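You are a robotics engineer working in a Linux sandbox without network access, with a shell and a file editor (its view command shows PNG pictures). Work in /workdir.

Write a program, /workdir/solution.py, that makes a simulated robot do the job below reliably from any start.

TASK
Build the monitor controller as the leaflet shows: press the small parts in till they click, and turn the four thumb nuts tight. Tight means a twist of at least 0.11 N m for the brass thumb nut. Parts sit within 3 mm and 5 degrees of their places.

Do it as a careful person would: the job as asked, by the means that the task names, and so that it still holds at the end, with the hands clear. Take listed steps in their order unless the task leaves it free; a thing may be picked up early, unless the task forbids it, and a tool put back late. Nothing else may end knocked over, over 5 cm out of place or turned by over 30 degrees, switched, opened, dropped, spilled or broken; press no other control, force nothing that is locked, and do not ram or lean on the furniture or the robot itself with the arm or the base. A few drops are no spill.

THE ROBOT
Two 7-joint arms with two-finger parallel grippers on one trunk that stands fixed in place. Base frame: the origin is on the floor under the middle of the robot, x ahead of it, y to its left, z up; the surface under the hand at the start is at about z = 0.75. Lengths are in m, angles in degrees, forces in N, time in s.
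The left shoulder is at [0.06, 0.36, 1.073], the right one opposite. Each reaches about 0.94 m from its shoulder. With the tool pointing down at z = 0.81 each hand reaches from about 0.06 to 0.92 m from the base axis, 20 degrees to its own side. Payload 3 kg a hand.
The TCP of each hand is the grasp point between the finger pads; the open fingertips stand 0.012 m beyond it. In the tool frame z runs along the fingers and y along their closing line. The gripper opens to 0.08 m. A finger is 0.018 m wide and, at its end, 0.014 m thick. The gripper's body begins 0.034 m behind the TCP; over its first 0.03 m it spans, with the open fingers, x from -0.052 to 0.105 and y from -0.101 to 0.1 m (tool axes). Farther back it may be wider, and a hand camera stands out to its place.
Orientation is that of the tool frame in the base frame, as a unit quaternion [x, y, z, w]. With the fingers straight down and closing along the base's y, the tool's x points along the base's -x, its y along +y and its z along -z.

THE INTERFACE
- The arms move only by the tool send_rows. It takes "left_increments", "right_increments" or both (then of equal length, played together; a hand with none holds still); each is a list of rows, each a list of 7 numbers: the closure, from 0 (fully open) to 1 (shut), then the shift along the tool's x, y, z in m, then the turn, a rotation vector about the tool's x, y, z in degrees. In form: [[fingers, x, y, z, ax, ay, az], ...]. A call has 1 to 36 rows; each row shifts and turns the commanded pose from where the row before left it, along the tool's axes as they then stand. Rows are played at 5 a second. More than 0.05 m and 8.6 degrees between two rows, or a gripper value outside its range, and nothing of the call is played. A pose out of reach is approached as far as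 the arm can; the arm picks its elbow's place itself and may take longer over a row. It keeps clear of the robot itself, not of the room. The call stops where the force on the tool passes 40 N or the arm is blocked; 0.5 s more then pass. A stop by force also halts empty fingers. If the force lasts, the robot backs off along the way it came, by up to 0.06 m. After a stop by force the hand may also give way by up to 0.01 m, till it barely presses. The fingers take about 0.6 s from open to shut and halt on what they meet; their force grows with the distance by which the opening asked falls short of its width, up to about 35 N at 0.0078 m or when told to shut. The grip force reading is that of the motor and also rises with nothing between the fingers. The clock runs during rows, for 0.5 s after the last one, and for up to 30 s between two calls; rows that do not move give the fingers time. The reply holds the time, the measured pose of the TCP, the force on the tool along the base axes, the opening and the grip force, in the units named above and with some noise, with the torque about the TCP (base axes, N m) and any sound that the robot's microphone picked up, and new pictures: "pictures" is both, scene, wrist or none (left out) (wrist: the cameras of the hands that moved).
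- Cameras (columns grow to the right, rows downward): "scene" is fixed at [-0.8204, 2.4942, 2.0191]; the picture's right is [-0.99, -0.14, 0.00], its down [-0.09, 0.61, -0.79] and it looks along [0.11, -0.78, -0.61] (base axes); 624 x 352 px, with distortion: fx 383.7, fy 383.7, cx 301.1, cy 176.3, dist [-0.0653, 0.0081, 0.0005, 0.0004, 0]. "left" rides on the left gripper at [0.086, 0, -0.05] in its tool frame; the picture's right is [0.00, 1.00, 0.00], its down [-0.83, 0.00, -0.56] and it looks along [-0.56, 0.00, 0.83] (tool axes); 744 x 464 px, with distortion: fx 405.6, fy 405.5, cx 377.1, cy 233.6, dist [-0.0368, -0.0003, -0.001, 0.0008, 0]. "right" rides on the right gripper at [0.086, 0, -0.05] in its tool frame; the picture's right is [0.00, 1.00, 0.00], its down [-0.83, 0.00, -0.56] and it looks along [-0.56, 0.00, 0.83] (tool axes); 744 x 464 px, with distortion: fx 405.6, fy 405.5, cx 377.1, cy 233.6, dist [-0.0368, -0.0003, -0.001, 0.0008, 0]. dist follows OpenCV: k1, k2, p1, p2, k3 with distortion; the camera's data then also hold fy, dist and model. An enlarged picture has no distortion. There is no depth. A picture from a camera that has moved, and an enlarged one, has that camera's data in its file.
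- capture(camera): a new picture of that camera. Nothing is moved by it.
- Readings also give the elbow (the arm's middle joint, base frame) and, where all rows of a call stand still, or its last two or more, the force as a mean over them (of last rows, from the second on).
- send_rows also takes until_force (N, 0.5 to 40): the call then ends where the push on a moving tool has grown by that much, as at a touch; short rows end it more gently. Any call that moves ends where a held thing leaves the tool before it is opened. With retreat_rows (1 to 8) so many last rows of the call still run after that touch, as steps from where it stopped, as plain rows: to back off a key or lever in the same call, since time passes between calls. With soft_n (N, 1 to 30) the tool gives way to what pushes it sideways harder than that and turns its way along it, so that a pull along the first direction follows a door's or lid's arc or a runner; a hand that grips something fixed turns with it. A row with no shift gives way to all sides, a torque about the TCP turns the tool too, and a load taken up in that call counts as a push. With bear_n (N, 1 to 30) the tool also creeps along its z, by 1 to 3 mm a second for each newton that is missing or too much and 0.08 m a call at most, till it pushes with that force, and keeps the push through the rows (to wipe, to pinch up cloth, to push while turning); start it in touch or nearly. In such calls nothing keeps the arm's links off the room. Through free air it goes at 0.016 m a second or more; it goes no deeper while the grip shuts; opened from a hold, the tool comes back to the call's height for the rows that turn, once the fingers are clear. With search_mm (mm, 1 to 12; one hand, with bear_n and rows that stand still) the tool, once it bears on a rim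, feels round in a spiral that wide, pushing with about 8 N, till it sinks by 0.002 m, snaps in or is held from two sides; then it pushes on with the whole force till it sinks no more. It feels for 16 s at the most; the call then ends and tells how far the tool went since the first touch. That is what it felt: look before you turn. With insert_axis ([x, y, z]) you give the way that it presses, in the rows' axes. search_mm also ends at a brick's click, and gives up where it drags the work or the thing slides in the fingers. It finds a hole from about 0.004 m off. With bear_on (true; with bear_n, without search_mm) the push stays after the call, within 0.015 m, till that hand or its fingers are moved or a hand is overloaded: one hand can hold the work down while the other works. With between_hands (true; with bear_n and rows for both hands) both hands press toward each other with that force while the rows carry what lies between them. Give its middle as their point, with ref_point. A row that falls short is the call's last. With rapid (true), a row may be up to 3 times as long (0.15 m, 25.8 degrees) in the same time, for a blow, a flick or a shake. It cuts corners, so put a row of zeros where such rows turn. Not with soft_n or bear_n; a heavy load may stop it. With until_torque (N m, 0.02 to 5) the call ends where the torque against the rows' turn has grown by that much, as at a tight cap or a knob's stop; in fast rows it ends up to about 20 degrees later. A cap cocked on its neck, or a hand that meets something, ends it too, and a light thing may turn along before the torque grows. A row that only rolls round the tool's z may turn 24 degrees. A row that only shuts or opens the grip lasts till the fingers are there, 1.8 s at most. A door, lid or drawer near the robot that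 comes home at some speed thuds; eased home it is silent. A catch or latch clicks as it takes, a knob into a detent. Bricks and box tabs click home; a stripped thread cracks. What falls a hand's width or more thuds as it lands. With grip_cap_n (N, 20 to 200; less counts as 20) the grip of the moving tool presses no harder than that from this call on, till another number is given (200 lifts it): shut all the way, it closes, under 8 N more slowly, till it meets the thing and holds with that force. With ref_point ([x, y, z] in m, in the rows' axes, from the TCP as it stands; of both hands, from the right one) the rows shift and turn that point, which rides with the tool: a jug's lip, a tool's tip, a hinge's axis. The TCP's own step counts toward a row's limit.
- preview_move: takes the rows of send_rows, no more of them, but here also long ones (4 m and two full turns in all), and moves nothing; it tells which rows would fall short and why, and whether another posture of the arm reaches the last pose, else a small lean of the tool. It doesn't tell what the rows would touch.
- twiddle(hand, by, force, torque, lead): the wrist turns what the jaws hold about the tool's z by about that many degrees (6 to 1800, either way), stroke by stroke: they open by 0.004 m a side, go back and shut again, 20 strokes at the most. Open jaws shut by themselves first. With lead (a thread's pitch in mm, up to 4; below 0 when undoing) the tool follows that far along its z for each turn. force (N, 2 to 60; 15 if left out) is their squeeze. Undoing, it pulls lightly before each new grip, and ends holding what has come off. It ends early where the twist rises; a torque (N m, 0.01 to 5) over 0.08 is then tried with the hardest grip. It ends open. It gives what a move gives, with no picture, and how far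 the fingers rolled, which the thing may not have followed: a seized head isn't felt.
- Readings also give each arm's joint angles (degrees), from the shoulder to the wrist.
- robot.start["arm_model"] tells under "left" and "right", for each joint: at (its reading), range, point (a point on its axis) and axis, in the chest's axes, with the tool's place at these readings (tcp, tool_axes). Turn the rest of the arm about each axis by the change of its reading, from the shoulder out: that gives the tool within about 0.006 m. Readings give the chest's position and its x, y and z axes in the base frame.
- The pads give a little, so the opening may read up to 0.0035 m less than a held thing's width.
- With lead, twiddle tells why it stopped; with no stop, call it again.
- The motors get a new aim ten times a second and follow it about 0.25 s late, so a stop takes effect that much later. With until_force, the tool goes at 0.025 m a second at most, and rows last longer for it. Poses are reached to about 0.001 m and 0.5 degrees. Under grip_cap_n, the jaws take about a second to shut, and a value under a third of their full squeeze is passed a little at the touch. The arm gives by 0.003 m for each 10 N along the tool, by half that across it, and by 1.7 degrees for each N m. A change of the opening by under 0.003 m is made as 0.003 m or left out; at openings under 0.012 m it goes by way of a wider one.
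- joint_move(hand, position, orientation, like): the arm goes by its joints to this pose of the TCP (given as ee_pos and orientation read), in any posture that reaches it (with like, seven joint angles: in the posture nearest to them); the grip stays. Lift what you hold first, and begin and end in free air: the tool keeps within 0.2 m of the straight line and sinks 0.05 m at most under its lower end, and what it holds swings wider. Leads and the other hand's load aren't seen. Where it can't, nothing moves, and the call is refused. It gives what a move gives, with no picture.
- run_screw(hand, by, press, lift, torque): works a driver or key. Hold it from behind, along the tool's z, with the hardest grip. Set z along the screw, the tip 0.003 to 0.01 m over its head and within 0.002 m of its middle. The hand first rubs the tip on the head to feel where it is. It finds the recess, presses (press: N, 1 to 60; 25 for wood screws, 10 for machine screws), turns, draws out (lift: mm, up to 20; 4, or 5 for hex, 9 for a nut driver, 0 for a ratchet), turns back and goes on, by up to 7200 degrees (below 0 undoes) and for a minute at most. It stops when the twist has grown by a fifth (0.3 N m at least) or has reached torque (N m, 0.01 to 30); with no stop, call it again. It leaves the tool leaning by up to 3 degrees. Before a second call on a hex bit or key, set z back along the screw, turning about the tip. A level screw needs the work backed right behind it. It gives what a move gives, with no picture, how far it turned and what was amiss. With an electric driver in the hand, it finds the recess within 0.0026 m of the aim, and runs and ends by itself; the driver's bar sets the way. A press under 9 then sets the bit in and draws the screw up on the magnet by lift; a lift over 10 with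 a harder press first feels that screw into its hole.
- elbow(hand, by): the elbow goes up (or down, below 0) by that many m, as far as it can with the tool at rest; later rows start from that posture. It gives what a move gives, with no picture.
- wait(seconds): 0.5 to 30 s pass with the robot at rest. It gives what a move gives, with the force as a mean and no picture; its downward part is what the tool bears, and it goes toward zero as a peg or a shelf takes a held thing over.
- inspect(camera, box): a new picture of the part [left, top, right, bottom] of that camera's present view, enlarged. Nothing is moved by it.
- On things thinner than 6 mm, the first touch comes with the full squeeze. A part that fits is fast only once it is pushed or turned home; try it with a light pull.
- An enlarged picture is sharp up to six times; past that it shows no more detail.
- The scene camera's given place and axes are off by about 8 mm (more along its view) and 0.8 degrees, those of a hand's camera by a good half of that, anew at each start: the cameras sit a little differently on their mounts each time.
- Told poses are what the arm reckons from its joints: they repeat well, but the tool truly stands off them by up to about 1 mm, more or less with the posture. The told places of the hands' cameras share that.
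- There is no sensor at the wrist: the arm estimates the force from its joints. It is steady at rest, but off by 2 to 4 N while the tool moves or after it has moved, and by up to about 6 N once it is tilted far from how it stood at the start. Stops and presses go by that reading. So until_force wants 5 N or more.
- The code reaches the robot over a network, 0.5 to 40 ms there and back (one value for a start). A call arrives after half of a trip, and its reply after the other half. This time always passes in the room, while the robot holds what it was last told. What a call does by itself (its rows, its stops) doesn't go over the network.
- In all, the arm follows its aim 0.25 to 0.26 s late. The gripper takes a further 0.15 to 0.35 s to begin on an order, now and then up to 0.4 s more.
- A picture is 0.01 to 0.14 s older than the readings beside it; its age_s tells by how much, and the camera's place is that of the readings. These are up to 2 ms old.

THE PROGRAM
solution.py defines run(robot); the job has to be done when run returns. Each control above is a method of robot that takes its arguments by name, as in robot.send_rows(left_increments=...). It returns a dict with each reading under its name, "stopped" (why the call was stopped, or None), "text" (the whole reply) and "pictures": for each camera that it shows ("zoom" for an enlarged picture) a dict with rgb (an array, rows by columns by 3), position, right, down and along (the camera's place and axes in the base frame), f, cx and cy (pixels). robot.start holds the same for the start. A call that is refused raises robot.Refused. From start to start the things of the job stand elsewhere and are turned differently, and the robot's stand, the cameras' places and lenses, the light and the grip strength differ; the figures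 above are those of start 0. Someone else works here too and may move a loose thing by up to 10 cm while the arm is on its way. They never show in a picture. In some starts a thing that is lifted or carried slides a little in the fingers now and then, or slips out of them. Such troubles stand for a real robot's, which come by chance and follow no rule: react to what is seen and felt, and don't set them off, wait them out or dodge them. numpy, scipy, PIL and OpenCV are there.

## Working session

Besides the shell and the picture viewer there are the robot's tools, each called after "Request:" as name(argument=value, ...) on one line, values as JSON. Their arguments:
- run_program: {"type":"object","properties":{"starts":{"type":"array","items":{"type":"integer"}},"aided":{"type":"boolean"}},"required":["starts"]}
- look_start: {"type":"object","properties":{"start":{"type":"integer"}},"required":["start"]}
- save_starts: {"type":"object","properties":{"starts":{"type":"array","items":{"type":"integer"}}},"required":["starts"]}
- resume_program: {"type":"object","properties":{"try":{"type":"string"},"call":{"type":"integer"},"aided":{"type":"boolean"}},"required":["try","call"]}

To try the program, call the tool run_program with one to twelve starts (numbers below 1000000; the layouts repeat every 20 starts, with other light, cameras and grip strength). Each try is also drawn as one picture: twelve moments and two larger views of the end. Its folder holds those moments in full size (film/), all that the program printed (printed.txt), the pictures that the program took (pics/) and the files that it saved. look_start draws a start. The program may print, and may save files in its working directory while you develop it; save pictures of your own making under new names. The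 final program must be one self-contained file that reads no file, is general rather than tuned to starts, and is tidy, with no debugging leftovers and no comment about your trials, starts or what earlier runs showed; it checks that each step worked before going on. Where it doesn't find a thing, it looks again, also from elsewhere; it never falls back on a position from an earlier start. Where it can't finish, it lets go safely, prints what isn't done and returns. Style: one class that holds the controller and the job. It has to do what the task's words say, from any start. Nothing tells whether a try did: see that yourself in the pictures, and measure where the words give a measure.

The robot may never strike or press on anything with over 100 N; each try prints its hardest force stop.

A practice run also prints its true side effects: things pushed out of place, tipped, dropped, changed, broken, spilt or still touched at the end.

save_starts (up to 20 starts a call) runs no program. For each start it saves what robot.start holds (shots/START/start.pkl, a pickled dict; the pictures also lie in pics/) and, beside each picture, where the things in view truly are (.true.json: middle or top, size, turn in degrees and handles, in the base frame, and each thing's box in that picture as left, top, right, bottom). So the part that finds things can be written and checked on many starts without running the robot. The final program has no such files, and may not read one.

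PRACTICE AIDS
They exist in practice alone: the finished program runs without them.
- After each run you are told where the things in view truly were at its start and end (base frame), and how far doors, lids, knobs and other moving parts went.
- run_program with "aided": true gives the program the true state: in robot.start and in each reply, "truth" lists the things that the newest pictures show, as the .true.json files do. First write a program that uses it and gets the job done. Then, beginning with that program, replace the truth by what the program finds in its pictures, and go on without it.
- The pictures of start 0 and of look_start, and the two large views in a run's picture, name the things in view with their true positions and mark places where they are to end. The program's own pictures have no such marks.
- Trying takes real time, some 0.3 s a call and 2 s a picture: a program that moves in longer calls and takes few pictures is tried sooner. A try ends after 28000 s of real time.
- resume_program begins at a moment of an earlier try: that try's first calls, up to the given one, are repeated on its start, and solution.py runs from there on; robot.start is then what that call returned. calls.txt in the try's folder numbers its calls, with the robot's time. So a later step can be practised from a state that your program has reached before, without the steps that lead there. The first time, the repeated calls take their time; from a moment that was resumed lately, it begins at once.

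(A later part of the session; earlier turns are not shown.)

```bash
cd /workdir/runs/053_start55 && awk '$1>=335' log.txt | grep -v -e ' stock ' | cut -c1-200 | head -120
```

```text
 340 study fuse 0.68 (502.1,-79.8,759.8 y-53.5 t86.2) moved [-0.0, -0.0, 0.0] [-0.0, 0.0, -0.0] truth[0.4, 1.3, -0.4] y-53.0 t87
 340 take fuse right (502,-80,770 y-143 lean4) cost 10.8 touch 12 room 2.5
 350 take fuse 0.63 (502.4,-79.8,759.0 y-53.4 t86.3) moved [0.3, -0.0, -0.1] [0.0, -0.1, 0.1] truth[0.0, 1.3, 0.4] y-53.0 t87
 353   held 17.9 of 18.9 miss [0.4, 0.0, -0.3]
 355 sight_load fuse 0.49 (501.7,-80.1,784.4 y-53.3 t86.5) moved [-0.2, 0.1, -0.1] [-0.0, 0.5, 0.0] truth[0.8, 0.7, 0.0] y-53.0 t87
 364 sight_load fuse 0.57 (533.0,0.5,887.6 y-179.4 t52.1) moved [-0.0, -0.0, 0.0] [-0.1, -0.0, -0.0] truth[-0.3, -0.1, -0.4] y-179.0 t53
 371 hand_over fuse 0.56 (532.9,0.7,887.5 y-179.2 t52.4) moved [-0.4, 0.3, 0.1] [-0.2, 0.5, 0.4] truth[-0.1, -0.3, -0.2] y-179.0 t53
 377 insert left width 5.3
 383 sight_load fuse 0.31 (714.5,-5.9,831.6 y-32.8 t0.7) moved [0.1, 0.1, 0.3] [0.1, 1.0, -0.1] truth[0.4, -0.1, 0.1] y147.0 t0
 383 sight_load fuse 0.33 (715.4,-6.5,830.9 y-32.8 t0.5) moved [-1.0, 0.0, 1.0] [0.1, 0.8, -0.1] truth[-0.5, 0.6, 0.7] y147.0 t0
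 384 sight_work board 0.56 (701.7,74.7,773.6 y-33.1 t0.2) moved [-1.0, -0.1, -0.0] [0.0, 0.0, -0.2] truth[0.3, 0.3, 0.0] y-33.0 t0
 387 sight_load fuse 0.34 (749.3,48.7,790.1 y-32.7 t0.4) moved [-0.1, 0.0, 0.1] [0.0, 0.4, -0.0] truth[-0.3, -0.7, -0.4] y147.0 t1
 387 sight_load fuse 0.36 (750.1,48.2,789.5 y-32.6 t0.2) moved [-1.1, -0.0, 0.7] [0.1, 0.1, -0.1] truth[-1.1, -0.2, 0.1] y147.0 t1
 388 sight_work board 0.58 (701.6,75.1,773.6 y-32.9 t0.2) moved [-0.1, 0.3, -0.0] [0.0, 0.0, 0.2] truth[0.4, -0.1, 0.0] y-33.0 t0
 390 feel insert touch left [0.3, -0.8, 7.1] F [0.6, 1.6, 0.2] h 5.1
 391 push 32 0 [-2.1, -0.5, 3.3] (742,54,796 y-33 lean2) h -1.6
 392   in (742,54,797 y-33 lean2) False
 393 press
 400 feel press touch left [0.3, -0.1, 8.1] F [-1.6, 0.3, 0.8] 
 401 push 33 0 [-1.6, 1.9, 3.8] (749,48,810 y-123 lean1) 
 404 feel press touch left [-0.1, -0.4, 8.3] F [1.8, 1.1, 1.4] 
 405 push 38 3 [-1.9, 3.3, 36.4] (749,49,809 y-123 lean1) 
 410 sight_work board 0.58 (701.4,74.8,773.6 y-33.0 t0.2) moved [-0.2, -0.3, 0.0] [0.0, 0.0, -0.1] truth[0.6, 0.2, 0.0] y-33.0 t0
 411 confirm fuse 0.3 (748.9,48.8,777.2 y-33.0 t0.3) moved [0.0, -0.0, 2.7] [0.0, -0.0, -0.0] truth[-1.9, 0.2, 0.5] y146.0 t15
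 411 !! Trouble with the fuse: the fuse isn't home
 443 ===== fuse 5 sim 652.2 real 805
 453 study fuse 0.41 (750.0,48.8,777.2 y146.3 t15.1) moved [-0.1, -0.1, -0.0] [-0.7, 0.6, -0.3] truth[-0.8, -0.7, 0.8] y146.0 t15
 453 take fuse left (743,52,799 y-33 lean3) cost 1.3 touch 52 room 2.6
 457 take fuse 0.55 (750.0,48.9,777.2 y146.4 t15.0) moved [-0.1, 0.1, 0.0] [0.0, 0.1, 0.1] truth[-0.7, -0.8, 0.8] y146.0 t15
 460   held 5.3 of 5.8 miss [0.7, 0.0, 0.4]
 462 sight_load fuse 0.17 (749.8,49.1,801.7 y-33.7 t15.2) moved [-0.1, -0.1, -0.1] [0.0, -0.0, -0.1] truth[-0.5, -0.0, 0.3] y146.0 t15
 462 sight_load fuse 0.17 (749.5,49.3,801.7 y-33.6 t13.2) moved [-0.1, -0.1, -0.2] [0.0, 2.0, -0.1] truth[-0.5, -0.0, 0.2] y146.0 t15
 462 !! Trouble with the fuse: the fuse doesn't sit well in the fingers
 467 feel set_down touch left [-0.7, 0.3, 9.8] F [0.8, -2.6, 0.8] 
 469 set down (533,-6,816 y-90 lean15)
 497 ===== fuse 5 sim 749.1 real 992
 502 study fuse 0.53 (530.5,-1.1,772.8 y89.4 t20.2) moved [0.3, 0.0, 0.1] [-0.1, -2.0, 0.5] truth[0.2, 0.3, 0.4] y90.0 t20
 502 take fuse right (523,9,795 y91 lean20) cost 1.4 touch 37 room 2.4
 507 take fuse 0.62 (531.1,-1.6,772.8 y89.5 t20.2) moved [0.6, -0.5, 0.0] [-0.0, 0.0, 0.1] truth[-0.4, 0.8, 0.4] y90.0 t20
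 510   held 5.0 of 5.8 miss [-0.4, 0.0, 0.3]
 512 sight_load fuse 0.54 (530.9,-2.2,797.9 y-90.6 t20.6) moved [0.1, -0.1, -0.0] [0.5, 0.4, -0.1] truth[-0.1, 1.5, 0.3] y89.0 t22
 516 feel set_down touch left [0.9, 0.5, 9.5] F [0.4, -1.3, 1.1] 
 518 set down (535,-86,818 y75 lean1)
 526 study fuse 0.52 (534.6,-90.3,764.7 y74.2 t27.0) moved [-0.0, 0.1, 0.1] [0.7, -0.3, 0.6] truth[-0.1, 0.3, -0.0] y75.0 t28
 526 take fuse right (533,-94,781 y73 lean3) cost 0.5 touch 78 room 8
 530 take fuse 0.51 (534.3,-91.0,764.6 y74.4 t27.0) moved [-0.2, -0.7, -0.1] [-0.0, -0.0, 0.2] truth[0.1, 1.0, 0.1] y75.0 t29
 533   held 5.3 of 5.8 miss [-0.4, 0.0, -0.0]
 535 sight_load fuse 0.43 (533.8,-91.9,790.0 y74.2 t27.9) moved [0.9, 0.2, -0.5] [-0.9, -1.0, -0.1] truth[0.5, 2.0, -0.3] y75.0 t29
 540 feel set_down touch left [1.1, 0.7, 12.0] F [1.6, -0.8, 1.9] 
 543 set down (527,-73,808 y105 lean31)
 552 study fuse 0.22 (537.3,-81.0,772.8 y142.8 t87.3) moved [-0.0, -0.0, 0.0] [-0.0, -0.0, 0.0] truth[-34.0, -9.3, -12.2] y68.0 t87
 552 !! Trouble with the fuse: the fuse isn't where it was seen
 579 ===== fuse 5 sim 889.0 real 1243
 587 study fuse 0.67 (490.7,-95.8,760.9 y67.7 t87.1) moved [-0.0, -0.0, -0.0] [-0.0, -0.0, -0.0] truth[0.7, 0.3, -0.4] y68.0 t87
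 587 take fuse right (491,-96,770 y-22 lean3) cost 10.2 touch 12 room 0.8
 593 take fuse 0.63 (491.9,-96.4,759.4 y67.7 t87.1) moved [1.2, -0.6, 0.3] [0.0, 0.0, 0.0] truth[-0.6, 0.9, 1.1] y68.0 t87
 596   held 17.9 of 18.9 miss [-0.1, 0.0, 0.1]
 598 sight_load fuse 0.54 (492.8,-97.1,784.4 y-112.0 t86.0) moved [-1.3, -0.0, -0.4] [-0.5, -1.1, -0.2] truth[-2.4, 1.6, 0.9] y68.0 t87
 605 sight_load fuse 0.57 (608.6,88.3,886.4 y-21.4 t64.6) moved [0.1, 0.0, 0.0] [0.1, 0.2, 0.0] truth[-1.0, -1.4, 0.6] y159.0 t65
 612 hand_over fuse 0.48 (607.4,87.3,886.3 y-22.2 t64.6) moved [-1.4, -0.8, 0.2] [0.0, 0.2, -0.8] truth[0.1, -0.3, 0.7] y159.0 t65
 618 insert left width 5.3
 626 sight_load fuse 0.44 (471.4,-79.4,831.7 y-105.4 t0.6) moved [-0.2, -0.0, -0.0] [0.2, 0.8, -0.1] truth[0.7, -0.5, -0.0] y74.0 t1
 627 sight_work board 0.55 (543.1,-42.6,757.3 y-105.5 t0.4) moved [-0.7, 0.8, 0.0] [-0.0, -0.0, 0.3] truth[0.9, 0.5, 1.3] y-106.0 t0
 630 sight_load fuse 0.42 (533.9,-95.4,773.5 y-105.3 t0.3) moved [-0.1, 0.0, 0.0] [0.2, -0.4, -0.1] truth[0.1, -0.6, 0.2] y74.0 t2
 631 sight_work board 0.54 (543.1,-43.0,757.3 y-105.3 t0.4) moved [-0.0, -0.5, 0.0] [-0.0, 0.0, 0.1] truth[0.9, 1.0, 1.3] y-106.0 t0
 633 feel insert touch left [-0.3, -0.0, 9.3] F [0.6, 1.3, 0.7] h 7.3
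 634 push 32 0 [-1.7, 1.3, 1.9] (535,-86,782 y-105 lean2) h 0.1
 635   in (536,-86,783 y-105 lean2) False
 637 press
 647 feel press touch left [0.2, -1.1, 9.6] F [0.1, -0.2, 2.4] 
 648 STOP send_rows stopped in row 12 (right hand): the force on the tool passed its limit at 40 N (the readings are from after the stop); the commanded pose is now the measured one
 648 push 33 0 [0.7, -0.2, 3.4] (533,-97,795 y-16 lean1) 
 650 feel press touch left [0.6, -0.2, 9.1] F [0.5, -1.0, 0.6] 
 651 STOP send_rows stopped in row 24 (right hand): the force on the tool passed its limit at 42 N (the readings are from after the stop); the commanded pose is now the measured one
 651 push 38 3 [-2.1, -2.5, 5.8] (533,-97,795 y-15 lean1) 
 656 sight_work board 0.58 (544.2,-42.8,757.3 y-105.4 t0.4) moved [1.1, 0.2, 0.0] [0.0, -0.0, -0.1] truth[-0.2, 0.8, 1.3] y-105.0 t0
 657 confirm fuse 0.3 (533.7,-95.9,761.1 y-105.4 t0.3) moved [0.0, 0.0, 3.0] [-0.0, 0.1, 0.0] truth[0.3, 2.9, 1.6] y76.0 t15
 657 !! Trouble with the fuse: the fuse isn't home
 685 ===== fuse 5 sim 1059.8 real 1433
 691 study fuse 0.55 (532.7,-97.0,763.3 y75.6 t16.0) moved [-0.1, -0.0, 0.0] [0.1, 0.5, -0.1] truth[0.4, 1.6, -0.3] y76.0 t15
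 691 take fuse right (535,-89,785 y75 lean2) cost 0.7 touch 52 room 3.3
 695 take fuse 0.59 (532.7,-97.6,763.2 y75.6 t16.1) moved [0.0, -0.6, -0.0] [-0.0, 0.1, -0.1] truth[0.4, 2.2, -0.2] y76.0 t15
 698   held 5.3 of 5.8 miss [-0.7, 0.0, 0.9]
 700 sight_load fuse 0.59 (532.9,-96.9,788.0 y-104.5 t15.9) moved [0.1, 0.0, 0.1] [0.1, -0.2, 0.1] truth[0.2, 1.5, -0.0] y76.0 t15
 706 feel set_down touch left [-0.1, 1.2, 17.4] F [-0.4, -0.9, 1.3] 
 708 set down (609,84,825 y90 lean15)
 718 study fuse 0.49 (609.6,93.5,770.5 y88.8 t14.4) moved [0.0, 0.0, -0.0] [-0.2, -0.0, -0.1] truth[-0.2, -0.3, 0.5] y88.0 t16
 718 take fuse left (606,104,792 y-90 lean14) cost 3.1 touch 43 room 8
 724 take fuse 0.47 (609.0,93.2,770.6 y88.6 t14.4) moved [-0.5, -0.2, 0.1] [-0.0, 0.0, -0.1] truth[0.3, -0.1, 0.4] y88.0 t16
 727   held 5.0 of 5.8 miss [-0.4, 0.0, 0.0]
 729 sight_load fuse 0.28 (608.1,92.8,795.6 y-91.4 t15.3) moved [-0.2, -0.0, -0.2] [0.1, -1.3, -0.1] truth[0.2, 0.1, 0.3] y88.0 t17
 729 sight_load fuse 0.26 (608.6,94.3,796.3 y-91.6 t11.9) moved [0.3, 0.4, -1.1] [-1.1, 4.4, 1.0] truth[-0.1, -0.5, -0.5] y88.0 t17
 729 insert left width 5.0
 734 sight_load fuse 0.28 (470.9,-78.0,831.0 y-105.5 t0.4) moved [-0.0, -0.0, -0.0] [0.0, 0.2, -0.1] truth[0.2, 0.1, 0.6] y74.0 t2
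 734 sight_load fuse 0.28 (470.8,-78.2,831.0 y-105.5 t1.3) moved [0.1, -0.0, 0.1] [0.1, -1.4, -0.1] truth[0.2, -0.1, 0.7] y74.0 t2
 735 sight_work board 0.13 (543.3,-41.7,757.4 y-106.1 t0.4) moved [-0.8, 1.1, -0.0] [0.0, -0.0, -0.7] truth[-61.3, 15.7, 80.2] y-106.0 t12
 735 sight_work board 0.24 (539.7,-45.7,757.4 y-107.8 t0.4) moved [-4.4, -3.0, -0.0] [0.0, -0.0, -2.4] truth[-57.7, 19.7, 80.2] y-106.0 t12
 735 !! Trouble with the fuse: the board has moved
 739 feel set_down touch left [0.6, -0.2, 19.2] F [-0.6, -1.6, -1.1] 
 741 set down (608,95,826 y-75 lean1)
 768 ===== fuse 5 sim 1197.7 real 1598
 777 study fuse 0.5 (607.9,90.7,771.8 y103.6 t12.1) moved [0.7, 0.2, 0.0] [1.8, -5.0, 1.1] truth[0.7, -0.8, 0.1] y103.0 t13
 777 take fuse left (603,99,793 y-76 lean12) cost 1.0 touch 42 room 4.5
 782 take fuse 0.6 (607.9,91.1,771.7 y103.5 t12.1) moved [0.1, 0.5, -0.0] [-0.0, 0.1, -0.1] truth[0.7, -1.3, 0.1] y103.0 t13
 785   held 5.0 of 5.8 miss [-0.9, 0.0, -0.6]
 787 sight_load fuse 0.24 (607.9,91.2,796.7 y-76.5 t12.6) moved [0.1, 0.1, 0.2] [-0.0, -0.2, 0.1] truth[0.8, -1.4, 0.1] y103.0 t14
 787 sight_load fuse 0.26 (607.1,93.8,797.7 y-76.8 t8.2) moved [1.6, 0.3, -1.1] [0.7, 6.1, 1.3] truth[1.2, -3.0, -0.9] y103.0 t14
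 791 feel set_down touch left [0.7, 0.7, 10.1] F [0.3, 0.6, 1.8] 
 793 set down (532,6,816 y-75 lean1)
 806 study fuse 0.34 (526.3,15.3,784.0 y-156.4 t93.2) moved [-0.0, 0.1, -0.1] [-0.3, -0.1, -0.1] truth[1.9, -6.4, -4.5] y104.0 t14
 806 !! Trouble with the fuse: the fuse isn't where it was seen
 835 ===== fuse 5 sim 1318.3 real 1753
 845 study fuse 0.44 (532.5,-0.2,770.3 y105.1 t12.7) moved [-0.0, 0.1, 0.0] [0.4, 0.0, 0.1] truth[0.4, -0.5, -0.4] y104.0 t14
 845 take fuse left (526,7,794 y-74 lean13) cost 1.1 touch 37 room 3.9
 850 take fuse 0.58 (532.5,0.2,770.2 y104.8 t12.7) moved [-0.0, 0.3, -0.0] [0.0, -0.1, -0.3] truth[0.5, -0.8, -0.4] y104.0 t14
 853   held 5.0 of 5.8 miss [-0.1, 0.0, 0.0]
 855 sight_load fuse 0.35 (532.7,0.2,795.5 y-75.4 t12.3) moved [-0.1, 0.0, 0.1] [0.0, 0.6, -0.0] truth[0.3, -0.8, 0.4] y104.0 t13
 855 sight_load fuse 0.36 (532.9,-0.6,795.1 y-75.4 t12.4) moved [-0.9, 0.0, 0.6] [0.1, 0.4, -0.1] truth[-0.0, -0.0, 0.7] y104.0 t13
 859 feel set_down touch left [-0.2, -0.4, 9.3] F [-1.6, -0.8, 0.6] 
 861 set down (548,-85,818 y-90 lean1)
```

```bash
cd /workdir/runs && for d in 045_* 047_* 053_*; do awk -v d=$d '/===== /{s=$3} s=="fuse" && (/feel insert/||/ push /||/heard/||/ press$/||/!!/){printf "%s | ", $0; n=1} END{if(n)print "  <<"d}' $d/log.txt 2>/dev/null | sed -e 's/  */ /g' -e 's/feel insert //g' -e 's/([^)]*)//g' | cut -c1-260; done; ls 053_start55/o04*
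```

```text
 353 !! Trouble with the fuse: the fuse isn't where it was seen | 391 !! Trouble with the fuse: the fuse isn't where it was seen | 429 !! Trouble with the fuse: the fuse isn't where it was seen | 509 touch left [0.3, 0.4, 8.3] F [-0.5, 1.3, 1.6] h 6.3 | 510 he
 330 touch left [0.4, 0.4, 6.0] F [-1.6, 0.5, 0.7] h 4.0 | 331 heard snap | 331 push 32 0 [1.4, -0.8, 1.7]  h 0.4 | <<045_start2
 551 !! Trouble with the fuse: there is no way to grasp the fuse | 565 !! Trouble with the fuse: the left hand doesn't get to where it should | 570 !! Trouble with the fuse: the left hand doesn't get to where it should | 575 !! Trouble with the fuse: the left 
 322 touch left [0.5, 0.2, 6.0] F [-1.4, -0.8, -0.3] h 4.0 | 323 heard snap | 323 push 32 0 [-1.3, -1.7, 1.0]  h -4.3 | <<045_start5
 281 touch left [0.4, -0.3, 7.3] F [0.5, -1.7, 1.6] h 5.3 | 282 heard snap | 282 push 32 0 [1.1, -1.8, 29.7]  h -1.1 | <<045_start6
 347 touch left [0.5, -0.0, 7.8] F [0.2, -0.9, -0.5] h 5.8 | 348 heard snap | 348 push 32 0 [-0.5, -0.2, 0.8]  h 0.1 | <<045_start9
 325 touch left [0.2, 0.5, 7.3] F [-2.5, 0.0, 0.8] h 5.3 | 326 heard snap | 326 push 32 0 [-2.0, -0.8, 30.1]  h -4.1 | <<047_start11
 379 touch left [-0.0, -0.8, 8.9] F [0.4, -0.6, 0.3] h 6.9 | 380 heard snap | 380 push 32 0 [1.2, 0.9, 3.6]  h 1.0 | <<047_start12
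 480 touch left [0.3, 0.2, 7.7] F [0.8, 0.0, -0.7] h 5.7 | 481 heard snap | 481 push 32 0 [0.6, 0.3, 1.2]  h 0.1 | <<047_start17
 239 !! Trouble with the fuse: the fuse has moved | 364 touch left [-0.1, -0.2, 6.9] F [0.1, -1.8, 0.5] h 4.8 | 365 heard snap | 365 push 32 0 [-0.9, -1.5, 2.3]  h -0.3 | <<047_start18
 367 touch left [0.0, -0.3, 9.3] F [-0.9, 0.2, 1.5] h 7.3 | 368 heard snap | 368 push 32 0 [1.1, 0.7, 26.6]  h -3.7 | <<047_start19
 387 touch left [0.8, -0.2, 7.3] F [1.1, -1.0, 0.1] h 5.3 | 388 heard snap | 388 push 32 0 [-0.1, -3.2, 2.3]  h -0.7 | <<047_start24
 318 touch left [0.3, 0.5, 6.3] F [0.7, -0.1, 1.1] h 4.3 | 319 heard snap | 319 push 32 0 [-0.6, 0.4, 29.9]  h -5.0 | <<053_start40
 337 touch left [0.7, 0.3, 8.4] F [-0.2, 0.5, 0.3] h 6.4 | 338 heard snap | 338 push 32 0 [-0.9, 0.0, 0.2]  h 3.5 | <<053_start41
 332 touch left [0.6, -0.1, 7.0] F [-0.7, 1.2, 0.7] h 5.0 | 333 heard snap | 333 push 32 0 [-0.4, 0.4, 1.0]  h -0.2 | <<053_start42
 330 touch left [0.2, 0.1, 7.3] F [-1.7, 1.4, 0.8] h 5.4 | 331 heard snap | 331 push 32 0 [-0.1, 0.8, 26.5]  h -4.9 | <<053_start51
 324 touch left [0.4, -0.4, 7.6] F [-0.3, -1.6, 1.7] h 5.6 | 325 heard snap | 325 push 32 0 [-0.1, -1.4, 28.3]  h -4.8 | <<053_start53
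 368 touch left [0.6, 0.2, 8.7] F [-1.4, 1.2, 2.0] h 6.7 | 369 heard snap | 369 push 32 0 [-3.7, -2.9, 30.8]  h 0.9 | <<053_start54
 390 touch left [0.3, -0.8, 7.1] F [0.6, 1.6, 0.2] h 5.1 | 391 push 32 0 [-2.1, -0.5, 3.3]  h -1.6 | 393 press | 401 push 33 0 [-1.6, 1.9, 3.8]  | 405 push 38 3 [-1.9, 3.3, 36.4]  | 411 !! Trouble with the fuse: the fuse isn't home | 462 !! Trouble with the fu
 414 touch left [0.3, -0.6, 6.9] F [-2.1, 1.4, 0.1] h 5.0 | 415 heard snap | 415 push 32 0 [-0.5, 1.2, 1.3]  h 0.2 | <<053_start56
 301 touch left [0.1, -0.7, 6.5] F [-0.5, -1.2, -0.2] h 4.4 | 302 heard snap | 302 push 32 0 [0.8, 0.7, 0.5]  h -2.0 | <<053_start59
053_start55/o0410_sight_work_board.jpg
053_start55/o0411_confirm_fuse.jpg
053_start55/o0443_stock0.jpg
053_start55/o0443_stock4.jpg
053_start55/o0453_study_fuse.jpg
053_start55/o0457_take_fuse.jpg
053_start55/o0462_sight_load_fuse.jpg
053_start55/o0497_stock0.jpg
053_start55/o0497_stock4.jpg
```

View /workdir/runs/053_start55/o0453_study_fuse.jpg

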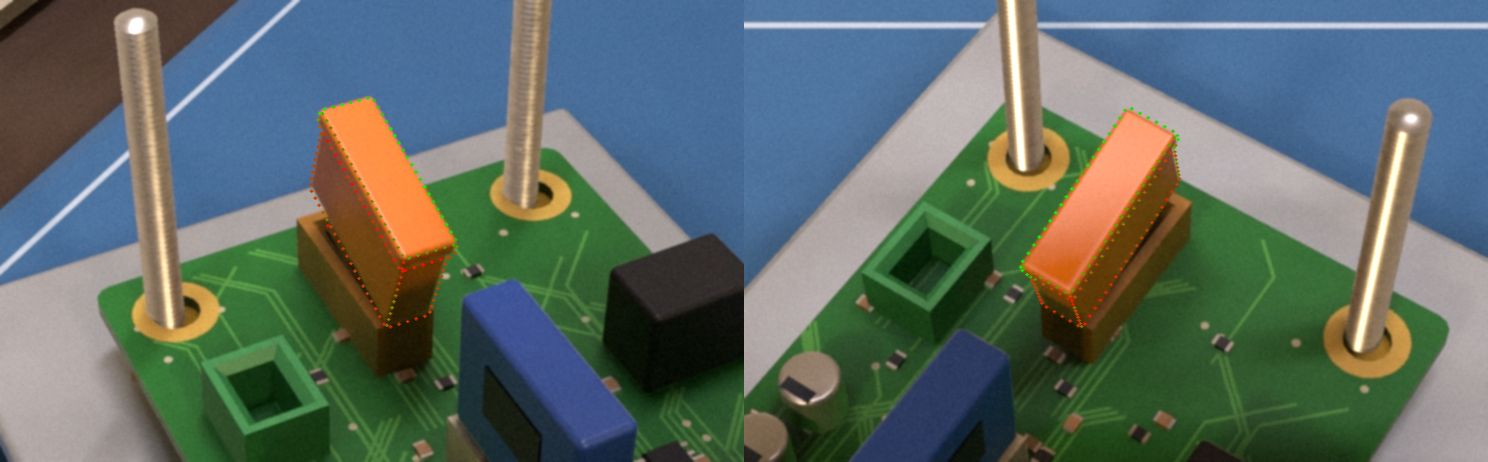

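```bash
cd /workdir/runs/053_start55 && python3 -c "
import cv2,numpy as np
a=[cv2.imread(f) for f in ['o0387_sight_load_fuse.jpg','o0411_confirm_fuse.jpg']]
cv2.imwrite('/workdir/tmp/v.jpg',np.hstack(a))"; sed -n 388,392p calls.txt | cut -c1-300
```

```text
388 575.5 s inspect
389 577.0 s send_rows
390 578.6 s send_rows
391 582.5 s send_rows
392 583.9 s send_rows
```

View /workdir/tmp/v.jpg

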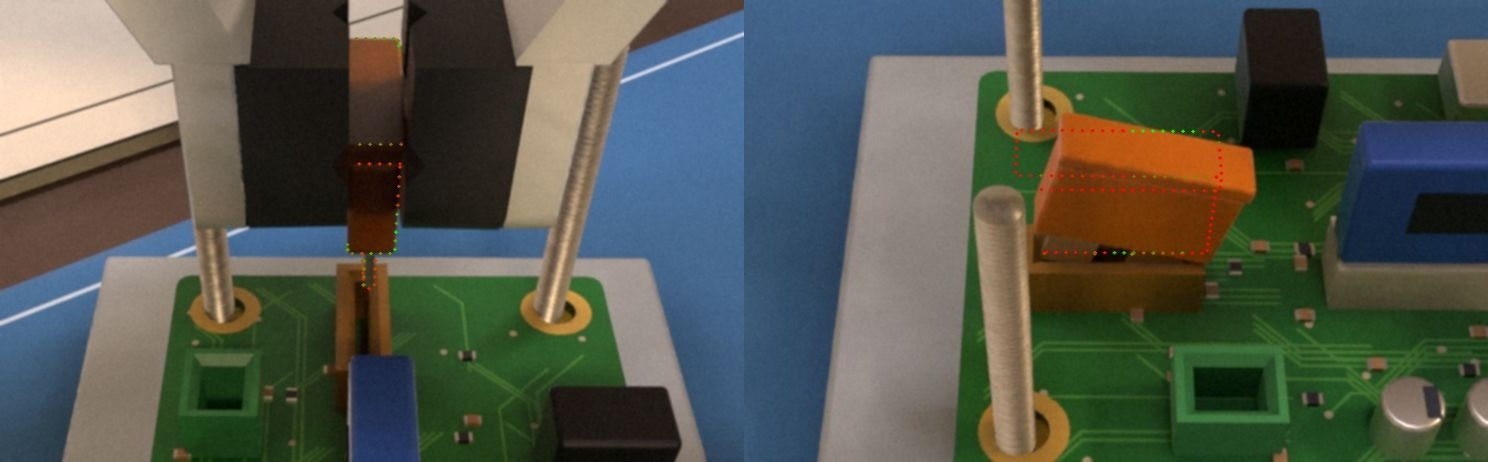

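```bash
cd /workdir/runs/053_start43 && grep -v -e ' stock ' log.txt | cut -c1-190 | head -64
```

```text
  33 mat (643.0,92.3,757.0 y1.0 t0.0) leaflet (200.7,3.4,-7.0 y0.0 t26.9) [([92.9, 1.6, -52.4], [0.83, 0.88, 0.93]), ([82.4, -4.0, -47.3], [0.89, 0.84, 0.83])]
  33 ===== board 1 sim 37.0 real 206
  42 sight_work base 0.33 (589.0,122.9,756.9 y126.6 t0.1) moved [-2.9, 0.7, -0.1] [-0.0, 0.0, 0.3] truth[3.0, -0.9, 0.1] y126.0 t0
  42 sight_work base 0.5 (586.1,126.2,756.9 y126.3 t0.1) moved [-5.8, 3.9, -0.1] [-0.0, 0.0, 0.0] truth[5.9, -4.1, 0.1] y126.0 t0
  48 study board 0.51 (528.2,335.0,765.9 y-17.3 t13.7) moved [0.0, 0.0, -0.0] [0.0, -0.0, -0.0] truth[6.2, -3.8, -0.1] y-17.0 t14
  48 take board left (495,317,778 y-17 lean14) cost 3.8 touch 72 room 5.4
  52 take board 0.66 (529.0,336.3,766.0 y-17.4 t13.8) moved [0.8, 1.3, 0.1] [0.2, 0.2, -0.1] truth[5.4, -5.1, -0.2] y-17.0 t14
  54 feel take touch left [-1.0, -1.5, 7.0] F [0.1, -1.1, 1.0] 
  54 !! Trouble with the board: the fingers meet something on their way to the board
  81 ===== board 1 sim 122.5 real 331
  91 sight_work base 0.47 (586.0,126.3,757.1 y126.1 t0.4) moved [-0.2, 0.4, -0.1] [0.0, 0.0, -0.2] truth[6.1, -4.4, -0.1] y126.0 t0
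  97 study board 0.5 (528.1,335.0,765.9 y-17.4 t13.6) moved [-0.0, 0.0, 0.0] [-0.0, 0.0, 0.0] truth[6.3, -3.8, -0.2] y-17.0 t14
  97 take board left (495,317,778 y-17 lean14) cost 5.3 touch 72 room 5.4
 101 take board 0.65 (529.2,336.2,766.0 y-17.5 t13.7) moved [1.1, 1.2, 0.1] [0.2, 0.2, -0.1] truth[5.2, -5.0, -0.2] y-17.0 t14
 103 feel take touch left [-0.2, -1.9, 6.5] F [-0.5, -0.3, -0.6] 
 103 !! Trouble with the board: the fingers meet something on their way to the board
 131 ===== board 1 sim 211.4 real 422
 140 sight_work base 0.49 (586.4,126.3,757.2 y126.1 t0.3) moved [0.3, 0.1, -0.1] [0.0, 0.1, -0.1] truth[5.7, -4.4, -0.2] y126.0 t0
 146 study board 0.51 (528.3,335.0,766.1 y-17.8 t13.7) moved [-0.0, -0.0, 0.0] [0.0, 0.0, 0.0] truth[6.1, -3.8, -0.3] y-18.0 t14
 146 take board left (495,317,778 y162 lean14) cost 6.0 touch 72 room 5.6
 154 take board 0.13 (528.3,335.0,766.1 y-17.8 t13.7) moved [0.1, 0.0, -0.0] [-0.0, -0.0, -0.0] truth[6.1, -3.8, -0.3] y-18.0 t14
 154 !! Trouble with the board: the board has moved
 184 ===== board 1 sim 308.8 real 534
 193 sight_work base 0.52 (586.4,126.2,757.1 y126.3 t0.1) moved [0.2, -0.1, -0.1] [0.0, 0.0, 0.0] truth[5.7, -4.3, -0.1] y126.0 t0
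 199 study board 0.51 (528.5,335.1,765.8 y-17.7 t13.7) moved [0.0, -0.0, -0.0] [0.0, -0.0, 0.0] truth[5.9, -3.9, -0.1] y-18.0 t14
 199 take board left (495,317,777 y-18 lean14) cost 6.8 touch 72 room 5.2
 203 take board 0.56 (529.4,336.4,765.9 y-18.0 t13.8) moved [0.9, 1.2, 0.1] [0.1, 0.2, -0.3] truth[5.0, -5.1, -0.2] y-18.0 t14
 206   held 10.5 of 10.7 miss [-0.4, 0.0, 0.1]
 208 sight_load board 0.34 (528.4,335.9,790.6 y-18.1 t13.7) moved [0.8, -0.0, 0.1] [-0.0, -0.2, -0.0] truth[6.0, -1.7, 0.1] y-18.0 t14
 208 sight_load board 0.36 (527.6,336.2,791.0 y-18.3 t13.8) moved [1.6, 0.1, -0.2] [-0.1, 0.3, 0.3] truth[6.8, -1.9, -0.2] y-18.0 t14
 208 insert left width 10.5
 212 sight_load board 0.34 (638.1,164.1,847.9 y-53.8 t0.1) moved [0.2, 0.0, 0.0] [-0.0, 0.0, 0.1] truth[3.9, -5.1, 0.7] y-54.0 t1
 212 sight_load board 0.35 (637.7,164.8,848.4 y-54.0 t0.6) moved [0.9, 0.1, -0.4] [-0.1, 0.6, 0.3] truth[4.3, -5.8, 0.2] y-54.0 t1
 213 sight_work base 0.36 (586.7,127.1,757.1 y-53.8 t0.1) moved [0.3, 0.9, -0.0] [0.0, 0.0, -0.1] truth[5.4, -5.1, -0.1] y126.0 t0
 213 sight_work base 0.7 (591.3,130.4,757.1 y-53.8 t0.1) moved [5.0, 4.2, -0.0] [0.0, 0.0, -0.1] truth[0.7, -8.5, -0.1] y126.0 t0
 216 sight_load board 0.33 (590.6,129.9,822.8 y-53.8 t0.3) moved [0.1, 0.0, -0.0] [-0.0, 0.1, 0.0] truth[3.4, -4.9, 0.8] y-54.0 t1
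 216 sight_load board 0.34 (590.2,130.7,823.3 y-54.1 t0.7) moved [0.9, 0.1, -0.5] [-0.1, 0.7, 0.3] truth[3.8, -5.6, 0.3] y-54.0 t1
 217 sight_work base 0.66 (591.3,130.0,757.1 y-53.7 t0.1) moved [-0.0, -0.4, -0.0] [-0.0, 0.0, 0.1] truth[0.7, -8.0, -0.1] y126.0 t0
 219 feel insert touch left [0.2, 0.7, 40.7] F [-0.6, -0.7, 0.8] h 38.7
 221 sight_load board 0.33 (591.3,130.4,820.2 y-53.8 t0.3) moved [0.3, 0.0, 0.0] [-0.0, 0.1, 0.0] truth[3.7, -5.5, 0.4] y-54.0 t0
 221 sight_load board 0.37 (589.5,133.2,820.3 y-54.2 t3.6) moved [3.1, 0.2, -0.0] [-0.1, 3.9, 0.3] truth[5.3, -7.9, 0.4] y-54.0 t0
 222 sight_work base 0.67 (591.3,129.9,757.1 y-53.6 t0.1) moved [-0.1, -0.1, -0.0] [-0.0, -0.0, 0.0] truth[0.8, -7.9, -0.1] y126.0 t0
 224 feel insert touch left [0.4, -0.7, 42.6] F [-2.0, -0.7, 0.8] h 40.5
 226 sight_load board 0.28 (592.9,127.9,820.5 y-53.0 t0.8) moved [-2.3, -0.0, -0.1] [-0.3, -0.4, -0.1] truth[4.2, -5.9, 1.1] y-53.0 t0
 226 sight_load board 0.36 (591.4,130.2,820.3 y-53.5 t2.5) moved [0.2, 0.2, -0.0] [0.2, 2.5, 0.4] truth[5.5, -8.0, 1.3] y-53.0 t0
 227 sight_work base 0.65 (591.1,130.1,757.1 y-53.5 t0.1) moved [-0.2, 0.2, -0.0] [-0.0, -0.0, 0.1] truth[1.0, -8.1, -0.1] y126.0 t0
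 229 feel insert touch left [0.0, -0.1, 42.0] F [-0.2, -0.2, 0.1] h 39.9
 231 sight_load board 0.28 (590.8,130.1,820.8 y-53.7 t0.2) moved [-0.6, -0.0, -0.0] [0.0, 0.2, -0.0] truth[5.2, -7.1, 0.8] y-53.0 t0
 231 sight_load board 0.35 (590.5,130.7,820.7 y-54.1 t1.6) moved [-0.1, 0.1, -0.0] [0.1, 1.6, 0.4] truth[5.4, -7.6, 0.9] y-53.0 t0
 232 sight_work base 0.64 (591.2,129.9,757.1 y-53.6 t0.1) moved [0.1, -0.2, -0.0] [-0.0, -0.0, -0.0] truth[0.9, -7.9, -0.1] y126.0 t0
 234 feel insert touch left [0.3, 0.1, 41.3] F [0.6, -0.7, 0.4] h 39.4
 236 sight_load board 0.34 (591.7,129.0,820.8 y-54.0 t0.4) moved [-0.3, 0.1, -0.0] [-0.1, 0.6, 0.3] truth[5.3, -7.0, 0.8] y-52.0 t0
 236 sight_load board 0.37 (591.9,129.0,820.8 y-54.2 t0.6) moved [-0.4, 0.3, -0.0] [0.3, 0.7, 0.5] truth[5.1, -7.0, 0.8] y-52.0 t0
 237 sight_work base 0.62 (590.9,130.1,757.1 y-53.5 t0.1) moved [-0.2, 0.2, -0.0] [-0.0, -0.0, 0.1] truth[1.1, -8.1, -0.1] y126.0 t0
 239 feel insert touch left [-0.5, 0.1, 41.3] F [0.0, -1.2, 1.6] h 39.3
 241 sight_load board 0.36 (591.3,130.6,820.6 y-53.7 t0.3) moved [-0.1, 0.1, -0.0] [-0.0, 0.3, 0.2] truth[4.7, -6.5, 1.0] y-52.0 t0
 242 sight_work base 0.62 (591.0,130.1,757.1 y-53.5 t0.1) moved [0.1, -0.0, -0.0] [-0.0, -0.0, 0.0] truth[1.1, -8.1, -0.1] y126.0 t0
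 244 feel insert touch left [-0.2, -0.3, 41.1] F [-0.1, -0.8, 0.6] h 39.1
 246 sight_load board 0.37 (590.7,129.8,820.9 y-53.4 t0.1) moved [-0.1, 0.1, -0.0] [-0.0, 0.2, 0.2] truth[4.3, -6.8, 0.7] y-52.0 t0
 247 sight_work base 0.62 (590.7,130.2,757.1 y-53.4 t0.1) moved [-0.3, 0.1, -0.0] [-0.0, -0.0, 0.0] truth[1.3, -8.2, -0.1] y126.0 t0
 249 feel insert touch left [-0.4, 1.2, 32.8] F [-0.5, -1.1, -0.8] h 30.7
 250 push 12 0 [1.3, -1.5, 7.7] (552,138,801 y-52 lean10) h 10.8
 251 push 12 3.5 [-1.1, -0.7, 3.1] (552,138,801 y-52 lean10) h 10.8
 252 push 12 5 [-0.5, -1.7, 1.6] (551,138,801 y-53 lean10) h 11.0
```

```bash
cd /workdir/runs/053_start42 && grep -v -e ' stock ' log.txt | awk '($1<100)||($1>380&&$1<450)' | cut -c1-190 | head -64
```

```text
  33 mat (648.8,-4.8,757.0 y0.1 t0.0) leaflet (200.3,0.7,-6.8 y3.0 t27.1) [([80.0, -0.9, -47.8], [1.0, 0.98, 0.93]), ([83.7, 0.5, -46.5], [0.78, 0.8, 0.81])]
  33 ===== board 1 sim 36.4 real 189
  43 sight_work base 0.66 (662.2,7.4,755.4 y36.9 t0.5) moved [0.3, 0.0, 0.2] [-0.0, -0.0, 0.1] truth[-1.0, -0.3, 1.6] y-143.0 t0
  49 study board 0.66 (500.9,186.8,759.3 y107.4 t0.3) moved [-0.0, 0.0, 0.0] [0.0, 0.0, 0.0] truth[0.1, -0.8, -0.7] y107.0 t0
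  49 take board left (501,187,768 y-73 lean0) cost 6.9 touch 12 room 0.8
  54 take board 0.71 (500.7,186.2,758.8 y107.2 t0.2) moved [-0.2, -0.6, -0.1] [-0.1, -0.0, -0.2] truth[0.2, -0.2, -0.2] y107.0 t0
  57   held 57.5 of 57.7 miss [0.9, 0.0, 1.3]
  59 sight_load board 0.66 (500.2,186.3,782.2 y107.4 t0.2) moved [-0.2, -0.1, 0.3] [0.2, -0.3, -0.0] truth[-0.2, -0.4, 0.4] y107.0 t0
  59 insert left width 57.5
  66 sight_load board 0.62 (622.3,58.7,845.2 y36.5 t0.6) moved [-0.0, -0.0, 0.1] [0.1, -0.0, 0.0] truth[-0.2, -0.7, 0.4] y37.0 t1
  67 sight_work base 0.65 (661.4,6.3,755.4 y37.1 t0.5) moved [-0.8, -1.1, 0.0] [-0.0, 0.0, 0.2] truth[-0.1, 0.7, 1.6] y-143.0 t0
  70 sight_load board 0.68 (660.8,6.3,820.3 y37.1 t0.6) moved [0.0, -0.0, 0.0] [0.1, 0.0, 0.0] truth[0.2, -0.3, 0.3] y37.0 t1
  71 sight_work base 0.57 (661.5,6.9,755.4 y37.5 t0.5) moved [0.1, 0.5, 0.0] [0.0, -0.0, 0.4] truth[-0.2, 0.2, 1.6] y-143.0 t0
  73 feel insert touch left [0.0, -0.5, 3.1] F [-0.6, -0.3, 3.3] h 1.1
  74   in (661,6,784 y-142 lean1) False
  79 sight_work base 0.56 (661.4,7.1,755.4 y37.3 t0.5) moved [-0.0, 0.3, 0.0] [0.0, 0.0, -0.2] truth[-0.2, -0.1, 1.6] y-143.0 t0
  80 confirm board 0.65 (661.4,6.7,774.0 y37.4 t0.5) moved [0.1, -0.3, 2.0] [-0.3, -0.1, 0.1] truth[-0.4, -0.7, -0.4] y37.0 t0
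  80 !! Trouble with the board: the board isn't home
 390 sight_load jumper 0.64 (642.1,101.9,831.8 y-142.5 t0.2) moved [-0.0, -0.0, -0.0] [0.0, -0.5, 0.1] truth[-0.1, -0.9, 0.3] y38.0 t1
 391 sight_work board 0.57 (660.1,6.6,772.5 y37.8 t0.5) moved [-0.7, -1.3, 0.0] [-0.0, 0.0, 0.3] truth[-0.0, 0.4, 1.1] y38.0 t0
 396 sight_load jumper 0.56 (681.4,48.9,790.0 y-142.2 t1.0) moved [0.0, -0.0, 0.1] [0.1, 0.4, 0.1] truth[-0.3, -0.8, 0.1] y38.0 t1
 397 sight_work board 0.56 (660.1,6.5,772.5 y37.8 t0.5) moved [0.0, -0.1, 0.0] [-0.0, 0.0, -0.0] truth[-0.1, 0.5, 1.1] y38.0 t0
 399 feel insert touch left [0.7, -0.2, 7.6] F [-2.2, 0.9, 0.0] h 5.6
 400 heard snap
 400 push 32 0 [-0.5, 0.9, 2.2] (681,50,805 y-142 lean2) h 2.0
 401 STOP send_rows stopped in row 1 (left hand): the force on the tool passed its limit at 40 N (the readings are from after the stop); the commanded pose is now the measured one
 401 !! Trouble with the jumper: stopped in row 1 (left hand): the force on the tool passed its limit at 40 N (the readings are from after the stop); the commanded pose is now the measured o
 432 ===== jumper 6 sim 589.6 real 748
 441 study jumper 0.26 (804.6,403.7,750.0 y52.6 t1.2) moved [-0.1, -0.1, -0.0] [-1.0, -0.1, -0.0] truth[-121.6, -356.0, 25.1] y38.0 t0
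 441 !! Trouble with the jumper: the jumper isn't where it was seen
```

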